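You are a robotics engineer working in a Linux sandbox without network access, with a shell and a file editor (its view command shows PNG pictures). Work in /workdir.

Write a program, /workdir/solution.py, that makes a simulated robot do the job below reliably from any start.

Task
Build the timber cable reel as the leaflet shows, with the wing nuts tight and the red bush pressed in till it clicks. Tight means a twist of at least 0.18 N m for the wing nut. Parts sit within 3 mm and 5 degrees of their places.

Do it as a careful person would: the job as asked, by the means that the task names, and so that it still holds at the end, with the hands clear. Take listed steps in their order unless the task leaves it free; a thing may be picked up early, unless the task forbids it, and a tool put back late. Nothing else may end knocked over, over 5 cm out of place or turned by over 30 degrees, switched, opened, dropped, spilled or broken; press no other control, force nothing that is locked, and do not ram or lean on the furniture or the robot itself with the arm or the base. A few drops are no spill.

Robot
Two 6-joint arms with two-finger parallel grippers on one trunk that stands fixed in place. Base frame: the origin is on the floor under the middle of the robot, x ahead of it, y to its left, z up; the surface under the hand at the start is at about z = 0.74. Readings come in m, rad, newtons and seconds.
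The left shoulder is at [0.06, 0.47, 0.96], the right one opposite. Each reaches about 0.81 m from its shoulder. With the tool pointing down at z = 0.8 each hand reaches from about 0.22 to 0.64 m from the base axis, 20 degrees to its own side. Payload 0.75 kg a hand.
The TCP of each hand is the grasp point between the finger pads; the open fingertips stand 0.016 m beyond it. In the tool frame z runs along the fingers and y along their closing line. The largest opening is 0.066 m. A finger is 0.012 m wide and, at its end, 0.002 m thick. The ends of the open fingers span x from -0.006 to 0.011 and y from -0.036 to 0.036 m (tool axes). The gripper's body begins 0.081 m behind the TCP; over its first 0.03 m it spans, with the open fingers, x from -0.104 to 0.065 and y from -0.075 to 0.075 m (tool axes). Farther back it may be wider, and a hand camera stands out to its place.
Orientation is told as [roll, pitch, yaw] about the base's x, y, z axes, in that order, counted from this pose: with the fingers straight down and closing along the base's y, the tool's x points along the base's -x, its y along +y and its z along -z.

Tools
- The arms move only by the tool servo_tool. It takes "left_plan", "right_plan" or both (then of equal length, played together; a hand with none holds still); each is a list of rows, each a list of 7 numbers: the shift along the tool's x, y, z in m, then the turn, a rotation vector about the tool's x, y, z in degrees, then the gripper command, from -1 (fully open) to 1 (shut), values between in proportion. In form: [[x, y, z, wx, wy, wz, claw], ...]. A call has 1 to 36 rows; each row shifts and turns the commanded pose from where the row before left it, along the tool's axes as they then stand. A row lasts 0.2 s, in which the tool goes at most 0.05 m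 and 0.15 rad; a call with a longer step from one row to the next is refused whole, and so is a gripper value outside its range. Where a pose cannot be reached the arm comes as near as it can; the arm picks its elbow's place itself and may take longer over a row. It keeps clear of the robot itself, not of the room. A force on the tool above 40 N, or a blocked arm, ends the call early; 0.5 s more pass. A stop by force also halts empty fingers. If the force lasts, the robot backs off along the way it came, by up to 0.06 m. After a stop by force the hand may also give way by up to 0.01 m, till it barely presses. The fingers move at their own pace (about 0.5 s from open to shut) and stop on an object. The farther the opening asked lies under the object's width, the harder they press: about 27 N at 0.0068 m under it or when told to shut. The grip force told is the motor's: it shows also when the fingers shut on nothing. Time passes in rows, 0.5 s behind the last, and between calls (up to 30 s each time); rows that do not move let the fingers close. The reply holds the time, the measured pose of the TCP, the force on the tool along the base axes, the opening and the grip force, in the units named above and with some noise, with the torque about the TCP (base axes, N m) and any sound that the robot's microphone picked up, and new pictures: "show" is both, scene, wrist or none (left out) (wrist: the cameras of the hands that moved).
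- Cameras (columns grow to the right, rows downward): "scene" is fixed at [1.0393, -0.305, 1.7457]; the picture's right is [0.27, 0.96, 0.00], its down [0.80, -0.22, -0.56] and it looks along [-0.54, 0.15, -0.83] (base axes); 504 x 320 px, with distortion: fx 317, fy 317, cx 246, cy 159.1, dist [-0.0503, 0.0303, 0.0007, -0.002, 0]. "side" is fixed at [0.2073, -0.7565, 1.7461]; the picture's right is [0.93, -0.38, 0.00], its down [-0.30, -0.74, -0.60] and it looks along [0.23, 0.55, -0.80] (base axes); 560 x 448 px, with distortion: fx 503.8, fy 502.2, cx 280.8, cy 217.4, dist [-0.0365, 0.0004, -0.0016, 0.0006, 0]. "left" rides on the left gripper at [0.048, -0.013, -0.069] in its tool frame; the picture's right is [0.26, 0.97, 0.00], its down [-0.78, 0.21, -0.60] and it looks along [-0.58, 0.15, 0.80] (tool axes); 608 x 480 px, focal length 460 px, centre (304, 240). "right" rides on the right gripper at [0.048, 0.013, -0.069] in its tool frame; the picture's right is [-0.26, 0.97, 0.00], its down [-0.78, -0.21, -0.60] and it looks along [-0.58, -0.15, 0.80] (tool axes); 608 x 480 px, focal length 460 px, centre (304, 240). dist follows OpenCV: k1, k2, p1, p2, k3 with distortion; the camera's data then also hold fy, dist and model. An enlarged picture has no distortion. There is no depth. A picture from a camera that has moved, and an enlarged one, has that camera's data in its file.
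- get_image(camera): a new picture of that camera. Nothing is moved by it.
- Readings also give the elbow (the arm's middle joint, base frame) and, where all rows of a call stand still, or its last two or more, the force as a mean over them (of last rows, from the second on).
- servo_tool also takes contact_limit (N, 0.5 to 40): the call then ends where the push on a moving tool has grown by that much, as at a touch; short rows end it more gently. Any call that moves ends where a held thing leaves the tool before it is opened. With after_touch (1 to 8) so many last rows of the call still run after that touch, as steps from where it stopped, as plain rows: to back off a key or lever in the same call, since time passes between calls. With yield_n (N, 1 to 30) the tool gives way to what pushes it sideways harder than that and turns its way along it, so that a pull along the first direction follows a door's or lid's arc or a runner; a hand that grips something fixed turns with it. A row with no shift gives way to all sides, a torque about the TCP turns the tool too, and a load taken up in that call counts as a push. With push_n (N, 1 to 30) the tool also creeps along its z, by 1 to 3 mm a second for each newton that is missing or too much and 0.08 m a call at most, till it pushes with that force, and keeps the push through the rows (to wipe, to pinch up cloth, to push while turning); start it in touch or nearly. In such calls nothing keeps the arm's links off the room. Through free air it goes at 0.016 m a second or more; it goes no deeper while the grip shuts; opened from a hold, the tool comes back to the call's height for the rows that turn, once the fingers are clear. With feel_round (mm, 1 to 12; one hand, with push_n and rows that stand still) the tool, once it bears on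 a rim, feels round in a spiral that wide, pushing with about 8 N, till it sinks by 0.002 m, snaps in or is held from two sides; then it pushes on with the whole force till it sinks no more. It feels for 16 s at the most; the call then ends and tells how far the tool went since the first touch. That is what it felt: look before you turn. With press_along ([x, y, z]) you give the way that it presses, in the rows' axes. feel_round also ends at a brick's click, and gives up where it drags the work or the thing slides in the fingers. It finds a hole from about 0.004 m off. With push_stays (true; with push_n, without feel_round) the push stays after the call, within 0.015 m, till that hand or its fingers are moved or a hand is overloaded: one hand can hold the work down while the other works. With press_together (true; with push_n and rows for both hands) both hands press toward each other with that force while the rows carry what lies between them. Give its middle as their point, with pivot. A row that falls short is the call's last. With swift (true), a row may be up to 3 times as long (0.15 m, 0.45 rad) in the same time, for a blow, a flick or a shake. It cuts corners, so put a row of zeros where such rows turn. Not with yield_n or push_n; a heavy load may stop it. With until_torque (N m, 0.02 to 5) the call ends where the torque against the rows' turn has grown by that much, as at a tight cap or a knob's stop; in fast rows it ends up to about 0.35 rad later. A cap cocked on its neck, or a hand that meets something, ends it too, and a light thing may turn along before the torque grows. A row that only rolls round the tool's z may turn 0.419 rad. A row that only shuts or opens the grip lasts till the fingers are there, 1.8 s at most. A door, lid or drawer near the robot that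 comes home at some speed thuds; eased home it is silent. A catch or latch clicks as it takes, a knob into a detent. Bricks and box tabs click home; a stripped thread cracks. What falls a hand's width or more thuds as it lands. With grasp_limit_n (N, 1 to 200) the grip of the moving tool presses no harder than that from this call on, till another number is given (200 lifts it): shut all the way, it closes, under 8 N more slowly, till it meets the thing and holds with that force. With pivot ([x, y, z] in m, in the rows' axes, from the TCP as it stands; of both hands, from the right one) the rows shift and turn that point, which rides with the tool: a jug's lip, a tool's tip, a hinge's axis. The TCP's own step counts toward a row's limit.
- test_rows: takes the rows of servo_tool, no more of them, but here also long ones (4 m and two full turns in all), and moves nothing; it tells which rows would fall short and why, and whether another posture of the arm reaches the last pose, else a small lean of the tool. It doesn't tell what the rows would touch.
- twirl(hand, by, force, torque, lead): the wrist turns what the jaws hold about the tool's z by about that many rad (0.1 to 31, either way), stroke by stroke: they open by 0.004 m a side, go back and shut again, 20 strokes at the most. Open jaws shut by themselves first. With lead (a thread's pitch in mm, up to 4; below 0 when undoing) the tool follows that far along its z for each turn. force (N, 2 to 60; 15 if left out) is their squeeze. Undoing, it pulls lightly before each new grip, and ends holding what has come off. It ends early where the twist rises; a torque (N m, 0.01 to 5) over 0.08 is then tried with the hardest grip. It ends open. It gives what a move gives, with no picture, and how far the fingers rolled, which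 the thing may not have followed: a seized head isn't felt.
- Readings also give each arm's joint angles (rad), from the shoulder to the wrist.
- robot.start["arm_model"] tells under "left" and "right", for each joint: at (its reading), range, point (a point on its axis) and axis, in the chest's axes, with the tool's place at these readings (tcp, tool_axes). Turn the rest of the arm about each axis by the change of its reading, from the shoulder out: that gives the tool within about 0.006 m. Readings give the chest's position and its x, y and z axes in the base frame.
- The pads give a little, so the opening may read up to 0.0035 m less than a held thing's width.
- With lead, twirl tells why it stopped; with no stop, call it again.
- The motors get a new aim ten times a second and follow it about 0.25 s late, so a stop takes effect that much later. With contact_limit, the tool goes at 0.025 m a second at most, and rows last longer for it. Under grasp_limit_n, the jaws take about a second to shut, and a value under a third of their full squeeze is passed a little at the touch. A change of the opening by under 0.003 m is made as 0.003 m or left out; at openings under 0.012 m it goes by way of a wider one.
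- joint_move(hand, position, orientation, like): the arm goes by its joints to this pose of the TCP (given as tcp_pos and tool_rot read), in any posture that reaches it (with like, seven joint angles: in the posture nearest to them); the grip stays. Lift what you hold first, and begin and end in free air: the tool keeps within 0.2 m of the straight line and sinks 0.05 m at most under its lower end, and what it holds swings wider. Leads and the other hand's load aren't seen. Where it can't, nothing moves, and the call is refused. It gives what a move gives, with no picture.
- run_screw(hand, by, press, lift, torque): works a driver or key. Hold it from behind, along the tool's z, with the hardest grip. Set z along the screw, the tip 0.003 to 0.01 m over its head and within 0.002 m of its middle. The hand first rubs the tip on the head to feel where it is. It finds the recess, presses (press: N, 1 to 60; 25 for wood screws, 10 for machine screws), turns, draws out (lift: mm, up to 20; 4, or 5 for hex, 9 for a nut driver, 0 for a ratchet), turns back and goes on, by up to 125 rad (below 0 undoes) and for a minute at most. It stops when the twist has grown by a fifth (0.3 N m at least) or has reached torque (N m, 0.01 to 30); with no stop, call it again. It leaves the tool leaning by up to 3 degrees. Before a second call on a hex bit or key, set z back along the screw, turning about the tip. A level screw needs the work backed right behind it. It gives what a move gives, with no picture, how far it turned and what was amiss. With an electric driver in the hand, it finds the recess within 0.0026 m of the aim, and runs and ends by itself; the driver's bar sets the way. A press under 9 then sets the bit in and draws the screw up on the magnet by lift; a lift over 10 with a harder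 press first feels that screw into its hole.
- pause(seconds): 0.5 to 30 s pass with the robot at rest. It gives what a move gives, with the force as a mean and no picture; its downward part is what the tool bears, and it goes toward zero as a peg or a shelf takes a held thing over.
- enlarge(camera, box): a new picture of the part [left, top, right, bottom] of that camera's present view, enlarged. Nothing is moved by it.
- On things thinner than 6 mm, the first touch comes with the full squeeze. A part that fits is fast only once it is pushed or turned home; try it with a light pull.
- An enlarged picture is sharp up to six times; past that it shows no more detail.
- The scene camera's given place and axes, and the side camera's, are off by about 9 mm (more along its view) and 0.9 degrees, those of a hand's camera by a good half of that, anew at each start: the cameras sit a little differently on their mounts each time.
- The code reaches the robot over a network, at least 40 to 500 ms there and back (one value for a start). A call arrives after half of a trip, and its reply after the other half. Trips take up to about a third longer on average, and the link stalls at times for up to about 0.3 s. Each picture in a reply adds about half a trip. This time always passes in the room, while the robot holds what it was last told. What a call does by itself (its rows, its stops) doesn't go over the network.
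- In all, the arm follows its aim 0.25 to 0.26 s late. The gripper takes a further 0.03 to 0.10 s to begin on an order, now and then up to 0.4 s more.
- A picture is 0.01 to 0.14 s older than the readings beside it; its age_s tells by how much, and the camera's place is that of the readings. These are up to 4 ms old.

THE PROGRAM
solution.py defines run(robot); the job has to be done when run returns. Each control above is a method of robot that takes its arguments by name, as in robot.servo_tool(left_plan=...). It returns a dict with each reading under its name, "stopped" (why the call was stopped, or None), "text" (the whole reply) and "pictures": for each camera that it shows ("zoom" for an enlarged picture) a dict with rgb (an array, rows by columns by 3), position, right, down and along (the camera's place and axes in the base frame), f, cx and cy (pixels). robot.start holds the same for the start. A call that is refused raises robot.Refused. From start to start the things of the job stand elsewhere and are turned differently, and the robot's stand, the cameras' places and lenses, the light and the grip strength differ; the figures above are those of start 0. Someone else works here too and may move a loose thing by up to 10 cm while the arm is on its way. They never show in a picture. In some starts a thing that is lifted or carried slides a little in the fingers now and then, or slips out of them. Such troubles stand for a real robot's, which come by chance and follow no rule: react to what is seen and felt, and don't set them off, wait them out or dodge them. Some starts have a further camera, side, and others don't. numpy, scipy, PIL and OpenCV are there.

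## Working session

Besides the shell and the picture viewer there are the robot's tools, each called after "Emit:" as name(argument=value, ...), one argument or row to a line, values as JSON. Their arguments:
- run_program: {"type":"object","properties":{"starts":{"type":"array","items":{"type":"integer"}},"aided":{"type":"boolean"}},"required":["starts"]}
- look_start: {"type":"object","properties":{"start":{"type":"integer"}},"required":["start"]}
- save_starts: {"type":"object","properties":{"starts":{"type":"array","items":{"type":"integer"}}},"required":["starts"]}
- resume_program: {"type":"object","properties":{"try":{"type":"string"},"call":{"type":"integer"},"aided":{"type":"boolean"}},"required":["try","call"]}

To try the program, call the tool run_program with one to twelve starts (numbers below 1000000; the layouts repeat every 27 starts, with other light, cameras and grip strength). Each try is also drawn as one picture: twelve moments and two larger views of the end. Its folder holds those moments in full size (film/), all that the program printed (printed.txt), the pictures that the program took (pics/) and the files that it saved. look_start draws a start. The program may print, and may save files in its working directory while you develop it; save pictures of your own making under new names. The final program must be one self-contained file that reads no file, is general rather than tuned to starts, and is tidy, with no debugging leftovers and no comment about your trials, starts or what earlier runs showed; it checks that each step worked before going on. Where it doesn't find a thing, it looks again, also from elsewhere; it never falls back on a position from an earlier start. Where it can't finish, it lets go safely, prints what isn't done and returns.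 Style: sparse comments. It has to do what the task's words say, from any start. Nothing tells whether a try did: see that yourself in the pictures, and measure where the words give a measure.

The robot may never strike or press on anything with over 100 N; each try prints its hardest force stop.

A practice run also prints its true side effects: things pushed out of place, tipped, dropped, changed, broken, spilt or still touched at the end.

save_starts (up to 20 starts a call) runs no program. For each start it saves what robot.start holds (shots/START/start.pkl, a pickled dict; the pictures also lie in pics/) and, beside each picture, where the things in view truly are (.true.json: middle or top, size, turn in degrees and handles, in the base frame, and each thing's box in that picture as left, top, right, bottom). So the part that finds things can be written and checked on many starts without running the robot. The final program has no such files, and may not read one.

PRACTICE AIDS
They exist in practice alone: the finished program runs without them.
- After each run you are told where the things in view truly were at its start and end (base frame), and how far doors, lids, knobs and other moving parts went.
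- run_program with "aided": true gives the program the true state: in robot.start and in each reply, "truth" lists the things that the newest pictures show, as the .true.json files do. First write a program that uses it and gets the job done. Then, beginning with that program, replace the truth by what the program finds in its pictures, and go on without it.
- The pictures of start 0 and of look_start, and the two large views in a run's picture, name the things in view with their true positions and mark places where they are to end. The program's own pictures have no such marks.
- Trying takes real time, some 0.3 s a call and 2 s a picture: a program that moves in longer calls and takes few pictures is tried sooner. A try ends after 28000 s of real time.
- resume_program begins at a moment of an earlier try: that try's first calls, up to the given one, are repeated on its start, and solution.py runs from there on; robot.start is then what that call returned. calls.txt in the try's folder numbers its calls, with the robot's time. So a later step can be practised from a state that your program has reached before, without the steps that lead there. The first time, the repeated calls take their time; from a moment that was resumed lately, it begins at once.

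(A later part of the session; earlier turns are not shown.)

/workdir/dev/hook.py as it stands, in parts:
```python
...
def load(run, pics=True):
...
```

```bash
cd /workdir; grep -h tighten keep/027*/dbg.txt | sed 's/0.0, 0.0, 0.0, //' | cut -c1-170; cat dev/np.py; cat dev/maps.py; for k in 'wing nut' washer; do python3 dev/np.py 'keep/027*' "$k" 11 x | cut -c1-260 | head -40; done
```

```text
721 1294   tighten [0.09, 0.2, 0.22, 0.28, 0.3, 0.32, 0.31, 0.19, 0.05] 0.31
826 1488   tighten [0.11, 0.2, 0.25, 0.27, 0.2, 0.34, 0.28, 0.26, 0.35, 0.29, 0.27, 0.29, 0.26] 0.3033333333333333
923 1671   tighten [0.17, 0.19, 0.26, 0.2, 0.23, 0.24, 0.27, 0.31, 0.31] 0.2966666666666667
1025 1873   tighten [0.13, 0.19, 0.29, 0.23, 0.37, 0.28, 0.43] 0.36000000000000004
863 1706   tighten [0.2, 0.24, 0.27, 0.26, 0.28, 0.27, 0.29, 0.27, 0.33, 0.28, 0.3, 0.33, 0.35] 0.32666666666666666
961 1909   tighten [0.1, 0.29, 0.32, 0.34, 0.35, 0.36, 0.4] 0.36999999999999994
752 1336   tighten [0.06, 0.25, 0.36, 0.37, 0.39] 0.37333333333333335
870 1557   tighten [0.14, 0.18, 0.23, 0.21, 0.25, 0.22, 0.24, 0.29, 0.29, 0.27, 0.31, 0.33, 0.33] 0.3233333333333333
756 1336   tighten [0.12, 0.29, 0.25, 0.29, 0.27, 0.3, 0.31, 0.29, 0.28, 0.3, 0.36, 0.32, 0.38] 0.35333333333333333
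858 1534   tighten [0.03, 0.25, 0.3, 0.31, 0.32, 0.3, 0.39, 0.35, 0.35] 0.3633333333333333
963 1722   tighten [0.16, 0.27, 0.29, 0.34, 0.31, 0.33, 0.37, 0.4] 0.3666666666666667
1086 1975   tighten [0.06, 0.31, 0.44, 0.44] 0.39666666666666667
741 1539   tighten [0.14, 0.19, 0.24, 0.26, 0.27, 0.31, 0.32, 0.32, 0.28, 0.28, 0.39, 0.32, 0.28] 0.33
856 1796   tighten [0.13, 0.25, 0.31, 0.36, 0.4, 0.37] 0.37666666666666665
961 2025   tighten [0.17, 0.27, 0.38, 0.32, 0.4] 0.3666666666666667
1077 2281   tighten [0.14, 0.3, 0.39, 0.27, 0.28, 0.38, 0.3, 0.21, 0.14] 0.32
734 1400   tighten [0.05, 0.31, 0.32, 0.35, 0.33, 0.35, 0.37, 0.37] 0.3633333333333333
839 1618   tighten [0.15, 0.24, 0.27, 0.29, 0.31, 0.34, 0.36, 0.32, 0.41] 0.3633333333333333
942 1823   tighten [0.12, 0.17, 0.22, 0.23, 0.27, 0.26, 0.24, 0.29, 0.4, 0.39] 0.36000000000000004
1037 2029   tighten [0.1, 0.2, 0.23, 0.22, 0.28, 0.29, 0.34, 0.31, 0.29, 0.31, 0.34, 0.26, 0.17] 0.3133333333333333
651 1190   tighten [0.14, 0.17, 0.2, 0.24, 0.23, 0.24, 0.27, 0.23, 0.26, 0.31, 0.31, 0.26, 0.27] 0.2933333333333334
751 1399   tighten [0.19, 0.21, 0.26, 0.28, 0.33] 0.29000000000000004
697 1281   tighten [0.16, 0.23, 0.24, 0.34, 0.3, 0.35, 0.36, 0.33, 0.36, 0.43] 0.3733333333333333
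795 1470   tighten [0.07, 0.33, 0.32, 0.38, 0.37, 0.46] 0.4033333333333333
903 1677   tighten [0.06, 0.29, 0.31, 0.37, 0.43] 0.36999999999999994
998 1868   tighten [0.06, 0.3, 0.37, 0.39, 0.44] 0.39999999999999997
709 1350   tighten [0.05, 0.28, 0.38, 0.3, 0.37, 0.38, 0.33] 0.36000000000000004
809 1526   tighten [0.07, 0.32, 0.3, 0.4, 0.37, 0.36] 0.37666666666666665
908 1720   tighten [0.17, 0.24, 0.26, 0.23, 0.28, 0.35, 0.36, 0.37] 0.36000000000000004
1004 1894   tighten [0.09, 0.26, 0.25, 0.3, 0.3, 0.32, 0.4, 0.31, 0.21, 0.02] 0.3433333333333333
import sys,re,glob
for d in sorted(glob.glob(sys.argv[1])):
    cur=None; out=[]
    for l in open(d+'/dbg.txt'):
        w=l.split()
        if len(w)<3: continue
        if w[2]=='===': cur=None
        if w[2]=='pick':
            cur=None
            if sys.argv[2] in l: cur=[d[-2:],w[0],w[3][0],re.search(r'\[(.*?)\]',l).group(0).replace(' ','_'),'t'+re.search(r'tilt (\d+)',l).group(1)]; out.append(cur)
        elif cur is not None:
            if w[2]=='see' and not any(c.startswith('grip') for c in cur): cur.append('see '+' '.join(l.split(sys.argv[2])[1].split()))
            if w[2]=='grip': cur.append('grip '+w[3]+' '+' '.join(l.split('[')[1].split()[:3]))
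            if w[2]=='held' and not any(c.startswith('held') for c in cur): cur.append('held '+' '.join(l.split('[')[2].split()))
            if w[2]=='TROUBLE': cur.append('!!! '+l.split('(')[1][:22]); cur=None
    for c in out[:int(sys.argv[3])]:
        if len(sys.argv)<5 or c[4]!='t0' or '!!!' in c[-1]: print(*c)
from off import *
R={}
for f in sorted(glob.glob('/workdir/runs/02[4-6]*/ck/*_survey.pkl')):
    run=f.split('/')[3]; R[int(run.split('start')[1])%27]=run
if __name__=='__main__':
    ims=[]
    for l in [int(a) for a in sys.argv[1:]]:
        job=ck(R[l],9999); im=draw(job,scale=1)[70:,40:-20].copy(); cv2.putText(im,'%d %s'%(l,R[l]),(5,20),0,.6,(255,255,255),1); ims.append(im)
    while len(ims)%2: ims.append(ims[0]*0)
    cv2.imwrite('/workdir/v/a.png',np.vstack([np.hstack(ims[i:i+2]) for i in range(0,len(ims),2)]))
    print(R)
57 34 r [404.6_-79.8_748._] t90 see 0.85 134 [ 0.1 -0. 0.8 11.1 -4.8 -11.4] grip 32.5 -0.7 -0.7 -0.7 held 0.4 0. 0.1 1.7 0. 1.1]
57 619 r [_396.7_-718.4__748._] t60 see 0.59 134 [ -0.8 -0.2 -3.7 -23. 77.5 -16.9] grip 32.5 1.1 -0.2 -0.4 held 1.2 0.3 2.3 -29.6 408.3 73.1]
57 724 l [439.6_201.8_756._] t45 see 0.87 148 [-2.3 -0.1 1.1 -3.9 7. 3.1] grip 32.5 -0.6 0. -0.4 held -0.2 0.1 0.1 -8.5 0.5 -12.6]
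57 829 l [529.3_328.4_748._] t75 see 0.72 114 [ 1.2 0.2 2.7 160.5 -51.6 3.5] grip 32.5 1.3 -0.2 1.1 held 0.8 0.4 -0.2 -25.2 0.3 13.2]
57 926 l [612.4_302.9_748._] t60 see 0.8 140 [ 2.6 0.8 2. -8. -24.3 106.1] grip 32.5 -0.7 -0.7 -0.3 held -0.1 0.1 0. -6.3 0.5 -3.6]
58 48 r [_359.8_-274.8__748._] t90 see 0.83 134 [ 0.8 0.2 1.6 14.3 -2.5 -38.9] grip 32.5 -0.1 -0.9 -0.7 held -1.1 0.1 -0.6 18.3 0.2 -2.8]
58 770 r [_397.6_-696.6__748._] t60 see 0.87 115 [ -3.4 -1.3 0.6 0.3 -350.6 14.2] grip 31.9 0. 1.2 0. held 1.8 0.1 8.1 23.4 89. -49.5]
58 866 l [369.7__89.9_756._] t60 see 0.91 140 [ -2. 1.8 0. -6.4 2.5 -10.1] grip 32.5 1. 0.4 0.6 held -0.4 -0.1 0.3 5.2 0.8 11.3]
58 964 l [676.__161.8_748._] t60 see 0.83 85 [ 1.8 -1.5 0.4 -14.9 -1.6 -21.9] grip 31.6 0.6 -0.4 -0.8 !!! 'the wing nut was lost
58 978 r [_336.7_-163.2__862._] t90 see 0.26 95 [ 8.5 -11.1 2.2 -93.6 339.2 202.7] see 0.34 19 [ 20.5 -15.4 -4.9 31.9 -178.5 -165.5] !!! 'the wing nut was lost
58 981 r [_333.1_-137.2__862._] t75 see 0.07 115 [ -11.1 0.1 0.2 -190.8 59.4 244.7] see 0.36 39 [ -24.2 -3.4 5.2 308.8 -107.1 285. ] !!! 'the wing nut was lost
58 985 r [_310.4_-146.5__862._] t60 see 0.14 119 [ -11. -6.2 4.6 60.2 164.6 -121.8] see 0.48 30 [-13.1 -16.5 4.6 184.5 334.7 175.3] !!! 'the wing nut was lost
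58 988 r [_342.6_-164.7__862._] t90 see 0.08 87 [ -11.4 1. -4.4 151.5 92.9 -120.6] see 0.26 94 [ -26.4 -19.4 -4.5 15.6 47.9 -199.4] !!! 'the wing nut was lost
58 991 r [_328.__-141.2__862._] t60 see 0.15 137 [ -4. 0. 4.6 164.3 -157.5 -65.6] see 0.24 112 [ -21.5 -7. 4.1 -108.7 165.4 -236. ] !!! 'the wing nut was lost
60 653 l [343.1_137.2_756._] t60 see 0.84 134 [ 0.1 1. 1.8 -30.7 31.9 -54. ] grip 32.5 -0.1 0.6 0.9 held 0.2 0.1 -0.1 -1.3 -0.2 -4.5]
60 755 l [318.5_248.4_756._] t60 see 0.8 130 [ 0.4 1.6 1.4 10.9 -15.5 -51.9] grip 32.5 -1.6 -0.7 -1. !!! 'the wing nut was lost
60 878 r [394.9_-89.1_854._] t0 see 0.85 133 [-0.8 -0.2 3.6 1. 0.5 4.4] grip 32.5 0.2 0.4 -0.1 !!! 'the right arm was sto
60 895 l [340.5_415.4_748._] t105 see 0.84 134 [ -0.2 0.3 1.8 -23.3 -37.2 17.1] grip 32.5 0.6 1.1 0.3 held 0.4 0. -0. -22. 0.4 -1.7]
60 914 r [311.6_-29.4_862._] t45 see 0.42 148 [ 5.4 -2.1 0.6 -23.8 45.3 175. ] see 0.42 150 [ 20.1 2.4 0.1 132. 48.7 75.5] !!! 'the wing nut was lost
60 918 l [303.9___4.1_748._] t45 see 0.92 146 [ 1. 2. -0.7 133.1 329. 10.4] grip 31.9 2.7 -1.4 0.7 !!! 'the wing nut was lost
60 931 l [291.3___0.9_748._] t115 see 0.9 125 [ 0.7 0.3 -0.4 272.8 -222.4 9.5] grip 16.0 0.3 0.3 -1.5 held -4.4 -0.3 12.4 -67.9 326. -12.8]
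60 951 r [291.2_-26.1_862._] t60 see 0.11 121 [ -3.2 5.2 -3.6 -261.1 235.5 -245.8] see 0.19 124 [ -19.7 -22. -1.9 -276.6 217.5 -202.2] !!! 'the wing nut was lost
65 46 r [630.2_-77.2_748._] t90 see 0.91 124 [ 0.5 0.3 0.6 7.3 4.7 11.3] grip 9.3 -0.3 -0.4 -1.1 held 4.6 -0.1 1. 0.2 -1.3 -3.2]
65 659 r [_413.9_-691.9__748._] t60 see 0.93 144 [ 0.7 0.5 0.8 -353.1 4.8 -0.3] grip 32.3 -0.6 -0.2 0.8 held 0.4 0.1 0.3 10.7 -0.2 -2.7]
65 760 l [399.9_257.3_756._] t60 see 0.84 139 [ -5.2 1.5 -1.5 334.7 139.7 165.9] grip 32.0 1. -0.1 -0.3 held -0.1 -0.1 0.1 32.5 -0. -9.4]
65 861 l [418.__400.4_748._] t60 see 0.82 140 [ 3.8 -1.8 0.1 11.9 -4.6 -32.1] grip 32.5 0.7 -0.4 0.8 held 0.7 -0.1 0.5 5.1 -0.1 -10. ]
65 968 l [663.5_313.8_748._] t120 see 0.86 129 [ 4.3 0.3 -0. 10.6 -19.6 17.6] grip 0.0 0.7 -1.3 -2.7 !!! 'the fingers missed th
65 979 l [667.8_314.__748._] t135 see 0.16 139 [ -8.3 -2.3 2.1 -169.4 312.7 165.3] see 0.24 102 [ -24.5 17.3 -0.1 -43.2 164.4 -111. ] !!! 'the wing nut was lost
65 983 l [661.1_322.4_740._] t15 see 0.68 140 [ 0.2 0.2 -2.7 2.3 -3.7 -15.4] grip 32.5 -0.1 0.2 -0.7 held 0.1 -0.1 0.4 -1.8 -0.3 9. ]
67 636 l [330.5_219.9_756._] t75 see 0.92 134 [-1.6 1. 0.8 -4.5 -5.7 4.9] grip 32.4 0.6 0. 0.5 held -0. -0. -0.1 -2.6 0.4 -1.2]
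67 744 l [658.__230.9_748._] t120 see 0.92 132 [ 2.2 1.6 -0.5 -2.5 0.3 -23.1] grip 32.4 1.6 -0.1 2.2 held 0.7 -0. 0.1 -9.4 -0. -21.4]
67 765 r [321.7_-63.3_862._] t60 see 0.85 136 [ 1.7 1.2 0.5 -238.4 246.5 8.7] grip 32.4 -0.3 2. 0.9 held 0.4 -0.1 0.5 14.9 -103.4 -6. ]
67 859 l [423.8_381.6_748._] t60 see 0.05 111 [ -5.6 -7.3 6.6 12.4 -0.1 104.8] see 0.11 135 [ 24.8 -22.3 3.4 -330.2 -231. -250.1] !!! 'the wing nut was lost
67 863 l [348.4_440.4_748._] t60 see 0.83 134 [ 1.4 -0.9 1. -0.8 -1.9 4.4] grip 32.4 -0.2 0.6 -1.1 held 0.1 -0. 0. -1.4 -0.1 4.9]
67 967 l [495.7_375.1_748._] t60 see 0.91 136 [ 1.5 -0.1 -0.2 328. 120.4 3.4] grip 32.1 1. 0.4 0.2 !!! 'the left hand finds n
67 984 l [500.7_401.7_748._] t60 see 0.86 138 [ 0.2 4.8 0. -352.9 16.7 -97.2] grip 32.1 0.9 -0.1 -0.3 held -1. -0.1 -0.4 -74.9 -2.1 91.8]
69 575 l [383.1_125.9_748._] t90 see 0.74 122 [ -0.2 -0.9 3.2 4.2 9.3 -17.1] grip 9.5 -0.1 -0.7 -0.2 held 0. 0.2 -0.4 -0.3 -0.1 0.7]
69 594 l [277.8___2.2_748._] t60 see 0.87 139 [ -2.3 1. 0.3 -102.3 -337.9 -62.4] grip 32.5 0.7 0.6 0.9 !!! 'the wing nut was lost
69 604 r [292.8__13.1_748._] t90 see 0.89 133 [ 1.5 -0.8 -0.8 52.9 339.6 -14.6] grip 32.5 0.4 -0.2 -1. held 0.2 0.1 0.7 3.6 0.2 -2.2]
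69 623 r [_308.2_-165.4__862._] t45 see 0.5 142 [ -2.9 2. -1.5 -25.4 216. -82.1] grip 7.0 0. -1.9 1.4 !!! 'the fingers missed th
57 477 r [377.4__43.8_756._] t15 see 0.94 80 [ 1.3 0.6 -2. -1.4 0. -0. ] grip 22.0 0.1 0.7 -0.1 held -0.5 0. 0.5 -0.1 1.3 0. ]
57 509 r [377.1_103.5_756._] t30 see 0.98 81 [ 1.9 1. -1.9 -1.8 -0.7 -0. ] grip 21.3 0. 0.1 0.5 held -0.5 -0.1 -0.1 -0.2 0.7 0.2]
58 626 r [321.9__95.9_756._] t15 see 0.98 79 [-0.5 -0.2 -1.7 -1.2 1.4 0. ] grip 21.4 1.3 0.9 0.8 held -0. -0.2 0.4 -0.2 0.9 0.1]
58 663 r [321.9_156.1_756._] t30 see 0.99 81 [ 0.1 -0.3 -2. -1.6 0.8 0. ] grip 21.4 0.3 1.1 0.2 held 0.1 -0.2 0.1 -0.1 0.9 0.1]
60 510 r [276.6_145.3_756._] t30 see 0.98 81 [ 1.3 1.6 -0.7 -0.6 -0.5 -0. ] grip 22.8 0.5 0.2 -0.9 held -0.3 -0.1 -0.2 -0.2 0.1 0.2]
60 618 l [275.9_325.3_756._] t15 see 1.0 70 [-0.3 1. -1.4 0.2 0.7 -0. ] grip 22.0 -0.5 0.8 -0.9 held -0.3 0.1 -0.3 0.1 -0. 0. ]
61 432 r [271.7_103.5_756._] t15 see 0.99 79 [ 0.6 0.8 -1.9 -0.8 -0.9 0. ] grip 21.3 -0.7 1.2 0.2 held -0.6 0.5 -0.4 0.2 -1.1 -0.1]
61 464 l [271.9_163.4_756._] t15 see 0.97 70 [ 0.5 -0.1 -0.6 -0.1 0.3 -0. ] grip 22.9 -0.2 -0.5 -0.9 held -0.6 0.2 -0.5 0. 0. 0. ]
61 501 l [272.4_222.9_756._] t0 see 0.8 79 [ 0.9 0.2 -0.5 -0.4 -0.6 -0. ] grip 22.0 0.4 -1. -0.9 held -0.2 0.2 -0.4 -0. -0.1 -0. ] !!! 'the washer has turned
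65 511 r [328.___91.1_756._] t15 see 0.98 79 [ 2.2 -0.4 -1.5 -0.4 -0.3 0. ] grip 21.9 0.3 -0.6 -1.9 held -0.2 -0.1 0.3 -0. 0.5 0. ]
65 550 r [329.__150.6_756._] t30 see 0.93 81 [ 2.3 0.2 -1.1 0.5 -0.1 -0. ] grip 21.0 -0.3 0. -0.6 !!! 'the washer was lost f
67 488 r [274.3_145.3_756._] t30 see 0.86 76 [-1.2 -0.8 -1.3 -1.5 -0.5 0. ] grip 22.7 0.9 2.4 2.1 held -0. -0.1 0.2 -0.5 0.3 0.4]
67 528 l [272.2_203.1_756._] t15 see 0.99 70 [ 2.8 2. -1.5 0.2 0.4 0. ] grip 21.3 -0.3 1. -0.5 held -1.3 0.1 -0.4 0.1 0.2 0.1]
67 564 l [274.6_265.__756._] t15 see 0.97 70 [ 0.8 -0.2 -1.7 0.3 -0.1 -0. ] grip 21.9 -0.3 0. -0.9 held -0.4 0.1 -0.3 0.1 -0. 0. ]
67 599 l [274.9_325.__756._] t15 see 1.0 70 [ 1. 0.1 -2. 0. 0.2 0. ] grip 21.3 -0.4 0.9 0.2 held -0.9 0.1 -0.5 0.1 0. 0. ]
69 437 r [279.4__94.3_756._] t15 see 0.95 75 [ 0.2 -0.1 -4. -3.4 -0.9 -0. ] grip 21.3 0.3 -0.5 -0.7 held -1. 0.1 -0.1 0. 0.2 -0. ]
69 473 r [280.4_154.3_756._] t30 see 0.92 81 [-0.7 0.4 -4.6 -4.8 -2.7 0. ] grip 22.7 0.5 -0.5 -0.7 held -0.1 0.1 1.3 0.1 2.5 -0.1]
70 395 r [274.2__97.__756._] t15 see 0.91 80 [-0.4 -1.5 -2. 0.3 0.6 0. ] grip 0.0 1.8 3. 3.1 !!! 'the fingers missed th
70 408 r [271.6_158.1_756._] t30 see 0.95 81 [ 1.5 -2. -2.1 0.7 0.4 0. ] grip 22.7 0.6 -0.2 0.9 held -0.3 -0. 0.7 -0.2 2. 0.2]
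70 447 r [273.2__94.8_756._] t15 see 0.94 80 [-0.8 0.6 -2. 0.4 -0.4 -0. ] grip 22.7 0.1 -1.1 -0.2 held -0.8 -0.1 0.2 -0.3 1.2 0.1]
72 522 r [280.3_112.1_756._] t15 see 0.85 80 [-2.8 -0.1 1. 0.1 1.7 -0. ] grip 21.3 0.2 1.3 1.7 held 0.7 -0.3 -0.7 -0.1 -1.2 0. ]
72 557 r [283.2_172.7_756._] t30 see 0.94 80 [-5.7 -0.4 1.8 3. 2.5 -0. ] grip 21.3 -0.4 -0.4 -0.8 held 0.2 -0.3 -0.8 -0.1 -1.7 0.1]
74 414 l [226.3__90.5_756._] t15 see 0.66 80 [ 1.1 1.3 0.7 -0.1 3.8 0. ] grip 22.9 -0.3 0.6 -1.5 held -0.7 0. -0.4 0.1 -0.2 -0. ]
74 453 l [228.5_151.4_756._] t15 see 0.75 80 [-1.9 -0.3 -1.1 1. -0.8 -0. ] grip 22.9 -1. 0.1 -0.3 held 0.2 0.1 -0. 0.1 -0. -0. ]
74 487 l [229.__210.9_756._] t30 see 0.84 75 [-1.4 0.7 -1.3 -0.7 -1.6 0. ] grip 21.8 -0.1 -0.1 -1.4 held -0.2 0.3 0.3 0.1 -0.1 0.1]
74 583 l [226.4_275.5_748._] t30 see 0.89 76 [ 2.4 -3.6 6.8 0.2 -1.6 0. ] grip 21.3 -0.1 1.7 -1.6 held -0.6 0.2 -0.5 0.1 0.1 0.1]
```

```bash
cd /workdir/dev; cat stp.py; grep -h TROUBLE ../keep/027*/dbg.txt | cut -d' ' -f4- | sort | uniq -c | sort -rn; sed -n '/^41[0-9] /,/^42[5-9] /p' ../keep/027_start60/dbg.txt | cut -c1-200; python3 stp.py 027_start60 424 2>&1 | head -30; awk '$1>=93 && $1<=124' ../keep/027_start57/dbg.txt | cut -c1-200;  awk '$1>=395 && $1<=408' ../keep/027_start70/dbg.txt | cut -c1-200
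```

```text
import sys
from hook import load
for a in sys.argv[1:]:
    s,n=a.split(':'); L=load('/workdir/keep/'+s if not s.isdigit() else '/workdir/keep/027_start'+s)
    for m,name,k,r in L:
        if m==int(n): print(a,name,len(k.get('right_plan',k.get('left_plan',[]))),r['stopped'],'|',r['text'][-760:].replace('\n',' / '))
     58 Lost('the wing nut was lost from sight')
     23 Trouble('there is no room to set the washer down')
     11 Trouble('the right arm was stopped on its way')
      7 Trouble('the fingers missed the wing nut')
      5 Trouble('the stave does not go in')
      4 Lost('the stave was lost from sight')
      3 Lost('the upper flange was lost from sight')
      1 Trouble('the washer has turned in the fingers')
      1 Trouble('the left hand finds no free way')
      1 Trouble('the left hand cannot go straight there')
      1 Trouble('the fingers missed the washer')
      1 Trouble('the fingers do not get round the stave')
      1 Trouble('a washer cannot be found')
      1 Lost('the washer was lost from sight')
      1 Lost('the tube was lost from sight')
      1 Lost('the bush was lost from sight')
410 737   touch 3.0 [ 2.1 -2.2  2.7 -8.7 -5.9  5.8]
412 740 === step 7 cpu 56 pics 86
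412 740 fetch stave 0.59
412 740 pick right stave [270.4  47.3 740. ] tilt 15 q [ 1.3  0.9  0.9 -0.3  1.4 -1.3]
414 748   see stave 0.95 127 [ 0.3 -0.1  2.5  1.9  5.2 -6.4]
417 752   settle 2 [ 0.6 -0.4  2.9  0.1  3.2  0.8] -2.9
421 755   settle 3 [ 0.4 -0.6  0.4  3.8 -7.7 -4.7] -0.4
422 757   grip 15.1 32.7 [-0.4  0.6 -0.4 -3.8  7.7  4.7]
424 760 TROUBLE Trouble('the right arm was stopped on its way')
424 760 set right [ 534. -582.  740.] q [-0.2  0.8  1.1 -0.   1.5 -0. ]
426 769   held [0.87, 0.86, 0.86, 0.84, 0.74] 156 [ 0.6  0.3 -0.3 -4.1  1.1  0.8]
Traceback (most recent call last):
  File "/workdir/dev/stp.py", line 4, in <module>
    s,n=a.split(':'); L=load('/workdir/keep/'+s if not s.isdigit() else '/workdir/keep/027_start'+s)
    ^^^
ValueError: not enough values to unpack (expected 2, got 1)
93 240   insert True [ 0.9  0.9 -0.6  7.2 -2.2  8.6]
96 244   reel 0.93 279 [-0.2  0.1 -0.3 -0.8 -3.2  0.3]
96 244   see tube 0.95 122 [-0.  -0.1 -0.1 -1.9  6.6 -0. ]
96 244   sits tube [ 0.3  0.  -0.  -1.9  6.6 -0. ]
96 244 === step 1 cpu 45 pics 44
96 244 fetch stave inf
96 244 shift stave [('right', 5.56), ('left', 2.07)]
96 244 pick left stave [538.   54.8 746. ] tilt 15 q [-0.8  1.1  0.6  0.3  1.3  2.3]
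98 254   see stave 0.92 92 [ 0.6  0.1  2.3  4.1 -0.4 13.7]
100 257   settle 1 [-0.1  0.5 -0.  -1.7 -1.6 -4.4] 0.1
105 261   settle 4 [  1.6  -1.    6.9 -10.9 -17.1   0.7] -6.8
105 261 TROUBLE Trouble('the fingers do not get round the stave')
107 264 === step 1 cpu 46 pics 45
107 264 fetch stave inf
107 264 shift stave [('left', 1.75)]
107 264 pick left stave [537.8 106.9 746. ] tilt 15 q [-0.7  0.9  1.   0.3  1.1  2.4]
108 266   see stave 0.93 128 [-0.4 -0.2  1.9  2.4  1.5  3.3]
111 270   settle 2 [-0.6  0.6 -0.4  5.7  2.9 -5.3] 0.4
114 272   settle 2 [ -1.    0.6  -1.3  -6.8  -4.4 -10.1] 1.3
115 274   grip 15.2 28.6 [ 1.  -0.7  1.3  6.8  4.4 10.1]
116 275 set left [372. -50. 740.] q [-1.1  1.   0.7  0.3  1.3  2. ]
117 279   held [0.64, 0.66, 0.57, 0.32, 0.35] 216 [ 0.3  0.6 -1.2  8.7 -1.6  5. ]
119 281   settle 1 [ 0.5  0.3 -0.3 -6.1 -9.7 -7.6] 0.4
122 284   touch 7.0 [ 0.1 -1.7 -0.2  1.4 -4.6  2.5]
124 287 === step 1 cpu 47 pics 47
124 287 fetch stave 0.56
124 287 pick right stave [372.3 -51.6 740. ] tilt 15 q [0.8 0.9 0.9 0.2 1.5 0.8]
395 772   reel 0.84 195 [ 0.9  2.5 -0.8 -0.  -6.3 -2.3]
395 772 === step 10 cpu 61 pics 94
395 772 fetch washer inf
395 772 shift washer [('right', 0.14), ('left', 1.07)]
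395 772 pick right washer [274.2  97.  756. ] tilt 15 q [ 1.2  1.   1.  -0.   0.9  0.2]
397 781   see washer 0.91 80 [-0.4 -1.5 -2.   0.3  0.6  0. ]
400 784   settle 2 [-1.2  0.4 -0.1  5.9 -5.2 -2.1] 0.1
405 788   settle 4 [-1.8 -3.  -3.1 -0.4  2.4  3.7] 3.1
406 790   grip 0.0 25.9 [ 1.8  3.   3.1  0.4 -2.4 -3.7]
406 790 TROUBLE Trouble('the fingers missed the washer')
408 792 === step 10 cpu 62 pics 95
408 792 fetch washer inf
408 792 shift washer [('right', 0.6), ('left', 1.07)]
408 792 pick right washer [271.6 158.1 756. ] tilt 30 q [ 1.2  1.   0.9  0.3  0.7 -0.6]
```

```bash
cd /workdir/dev; python3 stp.py 60:424 57:103 57:104 57:105 70:402 70:403 70:404 70:405; grep -h -B2 "stopped on its way" ../keep/027*/dbg.txt | cut -c1-150 | head -50; python3 - <<'E'
from hook import load
import numpy as np
np.set_printoptions(precision=1,suppress=True,linewidth=200)
for s,a,b in ((57,99,106),(70,398,406),(60,423,425)):
    L=load('/workdir/keep/027_start%d'%s)
    for m,name,k,r in L:
        if a<=m<=b:
            side='left' if 'left_plan' in k else 'right'
            print(s,m,side,len(k[side+'_plan']),np.array(k[side+'_plan'])[:,:3].sum(0)*1e3,np.array(r[side+'_tcp_pos'])*1e3,np.array(r[side+'_joint angles'])*1e3,r[side+'_contact_force'])
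E
```

```text
60:424 servo_tool 17 None | : 0.0281 / left_grasp_force: 0.0 / left_joint angles: [-0.182, -0.524, 0.0, 2.176, 0.019, 1.511, -0.442] / left_elbow: [-0.0371, 0.4518, 1.25] / right_tcp_pos: [0.2637, 0.0382, 0.9799] / right_tool_rot: [0.051, 0.271, 2.646] / right_contact_force: [2.7, 8.6, -2.5] / right_wrist_torque: [0.2, -0.15, 0.07] / right_width: 0.0151 / right_grasp_force: 33.1 / right_joint angles: [1.281, 0.946, 0.0, 0.337, -0.274, 1.953, -1.449] / right_elbow: [0.139, -0.2032, 1.087] / right hand out of reach, approached as far as the arm can: row 6 (row 6: joint 3 at its end (1 is at the shoulder); short by 0.019 m and 0.052 rad) / right joints allow a turn about the tool's z of: [4.538, -1.571] / chest position: [0.0002, 0.0001, 0.9598] / chest axes: [[1.0, 0.0, 0.0], [0.0, 1.0, 0.0], [0.0, 0.0, 1.0]]
57:103 servo_tool 1 None |  [0.5316, 0.0537, 0.8476] / left_tool_rot: [-0.056, 0.29, 3.133] / left_contact_force: [-13.7, 13.1, 0.5] / left_wrist_torque: [-0.13, -0.24, -0.05] / left_width: 0.028 / left_grasp_force: 0.0 / left_joint angles: [0.801, 1.108, 0.0, 0.468, -0.25, 1.403, -2.321] / left_elbow: [0.265, 0.2579, 1.0399] / right_tcp_pos: [0.2553, -0.5019, 1.0304] / right_tool_rot: [0.026, -0.003, 0.319] / right_contact_force: [4.2, -0.1, 1.3] / right_wrist_torque: [-0.05, -0.06, 0.03] / right_width: 0.0658 / right_grasp_force: 0.1 / right_joint angles: [-0.187, -0.527, 0.0, 2.162, 0.024, 1.517, -0.508] / right_elbow: [-0.038, -0.4519, 1.2489] / left joints allow a turn about the tool's z of: [0.698, -5.236] / chest position: [0.0, -0.0, 0.96] / chest axes: [[1.0, 0.0, 0.0], [0.0, 1.0, 0.0], [0.0, 0.0, 1.0]]
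57:104 servo_tool 1 None | _pos: [0.532, 0.0529, 0.8457] / left_tool_rot: [-0.054, 0.292, 3.128] / left_contact_force: [2.4, -3.2, 2.8] / left_wrist_torque: [0.21, 0.17, 0.1] / left_width: 0.028 / left_grasp_force: 0.1 / left_joint angles: [0.801, 1.107, 0.0, 0.48, -0.248, 1.389, -2.325] / left_elbow: [0.2651, 0.2581, 1.0407] / right_tcp_pos: [0.2554, -0.5018, 1.0304] / right_tool_rot: [0.026, -0.003, 0.319] / right_contact_force: [4.3, 0.3, 0.6] / right_wrist_torque: [-0.04, -0.06, -0.01] / right_width: 0.0658 / right_grasp_force: 0.0 / right_joint angles: [-0.187, -0.527, 0.0, 2.162, 0.024, 1.517, -0.508] / right_elbow: [-0.038, -0.4519, 1.2489] / left joints allow a turn about the tool's z of: [0.698, -5.236] / chest position: [0.0, -0.0, 0.96] / chest axes: [[1.0, 0.0, 0.0], [0.0, 1.0, 0.0], [0.0, 0.0, 1.0]]
57:105 servo_tool 1 None |  [0.5294, 0.0552, 0.8359] / left_tool_rot: [-0.066, 0.281, 3.121] / left_contact_force: [-7.0, 8.6, -0.5] / left_wrist_torque: [-0.17, -0.09, -0.03] / left_width: 0.028 / left_grasp_force: 0.0 / left_joint angles: [0.801, 1.105, 0.0, 0.515, -0.248, 1.372, -2.323] / left_elbow: [0.2648, 0.2579, 1.042] / right_tcp_pos: [0.2554, -0.5018, 1.0304] / right_tool_rot: [0.026, -0.003, 0.319] / right_contact_force: [2.7, -0.2, 1.1] / right_wrist_torque: [-0.03, -0.05, 0.0] / right_width: 0.0658 / right_grasp_force: 0.0 / right_joint angles: [-0.187, -0.527, 0.0, 2.162, 0.024, 1.517, -0.508] / right_elbow: [-0.038, -0.4519, 1.2489] / left joints allow a turn about the tool's z of: [0.698, -5.236] / chest position: [0.0, -0.0, 0.96] / chest axes: [[1.0, 0.0, 0.0], [0.0, 1.0, 0.0], [0.0, 0.0, 1.0]]
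70:402 servo_tool 1 None | [0.2622, 0.4902, 1.0287] / left_tool_rot: [-0.044, -0.033, -0.328] / left_contact_force: [4.9, -0.4, 0.6] / left_wrist_torque: [0.07, -0.12, 0.03] / left_width: 0.0661 / left_grasp_force: 0.0 / left_joint angles: [-0.154, -0.522, 0.0, 2.166, 0.054, 1.491, -0.487] / left_elbow: [-0.037, 0.455, 1.2501] / right_tcp_pos: [0.2786, 0.0916, 0.7712] / right_tool_rot: [0.012, -0.248, 1.052] / right_contact_force: [-6.0, -13.4, 2.6] / right_wrist_torque: [0.13, -0.15, 0.07] / right_width: 0.0356 / right_grasp_force: 0.1 / right_joint angles: [1.208, 0.953, 0.0, 1.031, -0.031, 0.911, 0.171] / right_elbow: [0.159, -0.209, 1.085] / right joints allow a turn about the tool's z of: [2.793, -3.142] / chest position: [0.0001, -0.0, 0.96] / chest axes: [[1.0, 0.0, 0.0], [0.0, 1.0, 0.0], [0.0, 0.0, 1.0]]
70:403 servo_tool 1 None | : [0.2621, 0.4902, 1.0287] / left_tool_rot: [-0.044, -0.033, -0.328] / left_contact_force: [3.4, -0.7, 1.8] / left_wrist_torque: [0.11, -0.14, 0.02] / left_width: 0.0661 / left_grasp_force: 0.1 / left_joint angles: [-0.154, -0.522, 0.0, 2.166, 0.054, 1.491, -0.487] / left_elbow: [-0.037, 0.455, 1.2501] / right_tcp_pos: [0.2782, 0.0916, 0.7707] / right_tool_rot: [0.014, -0.241, 1.051] / right_contact_force: [-5.2, -12.7, 1.6] / right_wrist_torque: [0.26, -0.06, 0.0] / right_width: 0.0356 / right_grasp_force: 0.0 / right_joint angles: [1.208, 0.96, 0.0, 1.019, -0.03, 0.925, 0.169] / right_elbow: [0.159, -0.2079, 1.084] / right joints allow a turn about the tool's z of: [2.793, -3.142] / chest position: [0.0001, -0.0, 0.96] / chest axes: [[1.0, 0.0, 0.0], [0.0, 1.0, 0.0], [0.0, 0.0, 1.0]]
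70:404 servo_tool 1 None | [0.2621, 0.4902, 1.0286] / left_tool_rot: [-0.044, -0.033, -0.328] / left_contact_force: [3.5, 1.1, 0.4] / left_wrist_torque: [0.06, -0.12, -0.01] / left_width: 0.0661 / left_grasp_force: 0.1 / left_joint angles: [-0.154, -0.524, 0.0, 2.166, 0.054, 1.491, -0.487] / left_elbow: [-0.037, 0.455, 1.2501] / right_tcp_pos: [0.2801, 0.0922, 0.7752] / right_tool_rot: [0.004, -0.236, 1.056] / right_contact_force: [-5.3, -14.8, 2.2] / right_wrist_torque: [0.26, -0.03, -0.02] / right_width: 0.0356 / right_grasp_force: 0.0 / right_joint angles: [1.208, 0.96, 0.0, 1.0, -0.038, 0.948, 0.171] / right_elbow: [0.1589, -0.208, 1.0829] / right joints allow a turn about the tool's z of: [2.793, -3.142] / chest position: [0.0001, -0.0, 0.96] / chest axes: [[1.0, 0.0, 0.0], [0.0, 1.0, 0.0], [0.0, 0.0, 1.0]]
70:405 servo_tool 1 None | s: [0.2619, 0.4905, 1.0286] / left_tool_rot: [-0.044, -0.033, -0.328] / left_contact_force: [4.8, 0.4, 1.3] / left_wrist_torque: [0.08, -0.05, 0.04] / left_width: 0.0661 / left_grasp_force: 0.0 / left_joint angles: [-0.154, -0.524, 0.0, 2.166, 0.054, 1.491, -0.487] / left_elbow: [-0.037, 0.455, 1.2501] / right_tcp_pos: [0.2804, 0.0932, 0.7746] / right_tool_rot: [0.007, -0.243, 1.049] / right_contact_force: [2.0, 4.4, 1.8] / right_wrist_torque: [-0.25, 0.01, 0.01] / right_width: 0.0356 / right_grasp_force: 0.1 / right_joint angles: [1.208, 0.96, 0.0, 1.004, -0.038, 0.937, 0.178] / right_elbow: [0.1589, -0.208, 1.0829] / right joints allow a turn about the tool's z of: [2.793, -3.142] / chest position: [0.0001, -0.0, 0.96] / chest axes: [[1.0, 0.0, 0.0], [0.0, 1.0, 0.0], [0.0, 0.0, 1.0]]
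1019 2122   grip 32.5 33.5 [-0.1  0.8  1.3 -7.7 -0.2  1.6]
1020 2124 set right [ 282. -136.  854.] q [ 1.   0.3  1.8  0.   1.  -0.6]
1021 2125 TROUBLE Trouble('the right arm was stopped on its way')
--
1033 2150   grip 32.5 33.4 [-0.1 -0.3 -0.4  3.2  2.3  5.1]
1034 2151 set right [ 282. -136.  854.] q [1.  0.3 1.8 0.  1.  1.7]
1035 2153 TROUBLE Trouble('the right arm was stopped on its way')
--
1072 2226   settle 2 [-0.1 -0.5 -1.1  3.9 -9.9 -1. ] 1.1
1073 2227   grip 14.9 32.6 [ 0.2  0.6  1.1 -3.9  9.9  1. ]
1075 2231 TROUBLE Trouble('the right arm was stopped on its way')
--
1083 2253   settle 3 [ 0.5  0.4  0.2  4.  -4.   2.4] -0.2
1084 2254   grip 14.9 32.8 [-0.5 -0.4 -0.2 -4.   4.  -2.4]
1086 2258 TROUBLE Trouble('the right arm was stopped on its way')
--
1094 2280   settle 3 [ 0.1 -0.6  0.3  5.3  4.2  1.5] -0.2
1095 2281   grip 14.9 33.1 [-0.1  0.7 -0.2 -5.3 -4.2 -1.5]
1097 2285 TROUBLE Trouble('the right arm was stopped on its way')
--
1114 2324   settle 2 [ 0.3  0.1  0.2  6.3 -3.7  1.6] -0.1
1115 2325   grip 14.9 32.7 [-0.3 -0.  -0.1 -6.3  3.7 -1.6]
1117 2330 TROUBLE Trouble('the right arm was stopped on its way')
--
421 755   settle 3 [ 0.4 -0.6  0.4  3.8 -7.7 -4.7] -0.4
422 757   grip 15.1 32.7 [-0.4  0.6 -0.4 -3.8  7.7  4.7]
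424 760 TROUBLE Trouble('the right arm was stopped on its way')
--
886 1592   grip 32.5 32.6 [ 0.2  0.4 -0.1  3.3  3.9 -0.1]
887 1594 set right [280. -58. 854.] q [ 1.1  0.5  1.5 -0.   1.2  1.8]
888 1596 TROUBLE Trouble('the right arm was stopped on its way')
888 1596 set right [ 450. -560.  740.] q [-0.2  0.5  1.9 -0.   0.8  0. ]
889 1598 TROUBLE Trouble('the right arm was stopped on its way')
889 1598 set right [ 450. -560.  740.] q [-0.2  0.5  1.9 -0.   0.8  0. ]
890 1601 TROUBLE Trouble('the right arm was stopped on its way')
--
475 881   settle 2 [  0.7   0.1  -0.1   3.9 -11.5   3.3] 0.1
476 883   grip 39.7 33.1 [-0.6 -0.1  0.1 -3.9 11.5 -3.3]
478 886 TROUBLE Trouble('the right arm was stopped on its way')
57 99 left 3 [10.7  3.9 23.1] [530.1  53.  853.1] [  806.  1073.     0.   524.  -260.  1374. -2314.] [-13.2, 13.7, 0.3]
57 100 left 1 [-3.  -2.3 -0. ] [528.4  53.6 852.5] [  806.  1072.     0.   527.  -255.  1379. -2311.] [4.5, -3.8, 2.3]
57 101 left 2 [-3.3  0.1 17.7] [530.1  55.7 837.7] [  801.  1091.     0.   539.  -255.  1356. -2318.] [-3.1, 2.1, 2.9]
57 102 left 1 [ 3.1  1.2 -7.1] [530.3  55.5 836.4] [  801.  1094.     0.   534.  -255.  1358. -2320.] [8.0, -7.2, 1.2]
57 103 left 1 [ 2.4  1.  -5.7] [531.6  53.7 847.6] [  801.  1108.     0.   468.  -250.  1403. -2321.] [-13.7, 13.1, 0.5]
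57 104 left 1 [-1.9 -0.2  4.3] [532.   52.9 845.7] [  801.  1107.     0.   480.  -248.  1389. -2325.] [2.4, -3.2, 2.8]
57 105 left 1 [-1.8 -1.   2.3] [529.4  55.2 835.9] [  801.  1105.     0.   515.  -248.  1372. -2323.] [-7.0, 8.6, -0.5]
57 106 left 3 [-2.3  0.3  4.4] [529.1  55.4 835.5] [  801.  1105.     0.   517.  -248.  1372. -2323.] [-12.9, 12.5, 0.2]
70 398 right 3 [-1.  -0.2 33.8] [278.4  85.7 776.5] [1206.  934.    0. 1049.  -40.  930.  173.] [-4.4, -12.3, 2.1]
70 399 right 1 [-10.5   2.7 -19.1] [276.7  88.2 777.9] [1206.  932.    0. 1049.  -24.  923.  166.] [1.9, 7.8, -5.5]
70 400 right 1 [-1.2 -1.3 -2.8] [278.5  87.7 781.3] [1206.  930.    0. 1038.  -30.  941.  166.] [0.4, -0.2, -5.6]
70 401 right 2 [ 9.6  1.1 27.8] [280.2  90.3 771.7] [1206.  949.    0. 1035.  -35.  911.  169.] [-4.6, -12.1, 4.2]
70 402 right 1 [ 1.1  2.3 -0. ] [278.6  91.6 771.2] [1208.  953.    0. 1031.  -31.  911.  171.] [-6.0, -13.4, 2.6]
70 403 right 1 [ 0.9 -1.9 -0. ] [278.2  91.6 770.7] [1208.  960.    0. 1019.  -30.  925.  169.] [-5.2, -12.7, 1.6]
70 404 right 1 [-2.1 -0.6 -3.2] [280.1  92.2 775.2] [1208.  960.    0. 1000.  -38.  948.  171.] [-5.3, -14.8, 2.2]
70 405 right 1 [3.1 0.9 3.1] [280.4  93.2 774.6] [1208.  960.    0. 1004.  -38.  937.  178.] [2.0, 4.4, 1.8]
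70 406 right 2 [0. 0. 0.] [288.9  89.9 775.2] [1194.  958.    0. 1004.  -42.  939.  176.] [0.1, -5.8, 3.9]
60 423 right 4 [  9.9  -1.7 -43.1] [265.8  47.8 863.5] [ 1285.   915.     0.   791.  -260.  1524. -1347.] [1.3, 2.1, -6.0]
60 424 right 17 [129.6 141.   52. ] [263.7  38.2 979.9] [ 1281.   946.     0.   337.  -274.  1953. -1449.] [2.7, 8.6, -2.5]
60 425 right 30 [ 475.9 -420.3  183.8] [ 535.  -585.   905.2] [-253.  757.    0.  951.   37. 1728.  -17.] [1.1, 0.0, 2.7]
```

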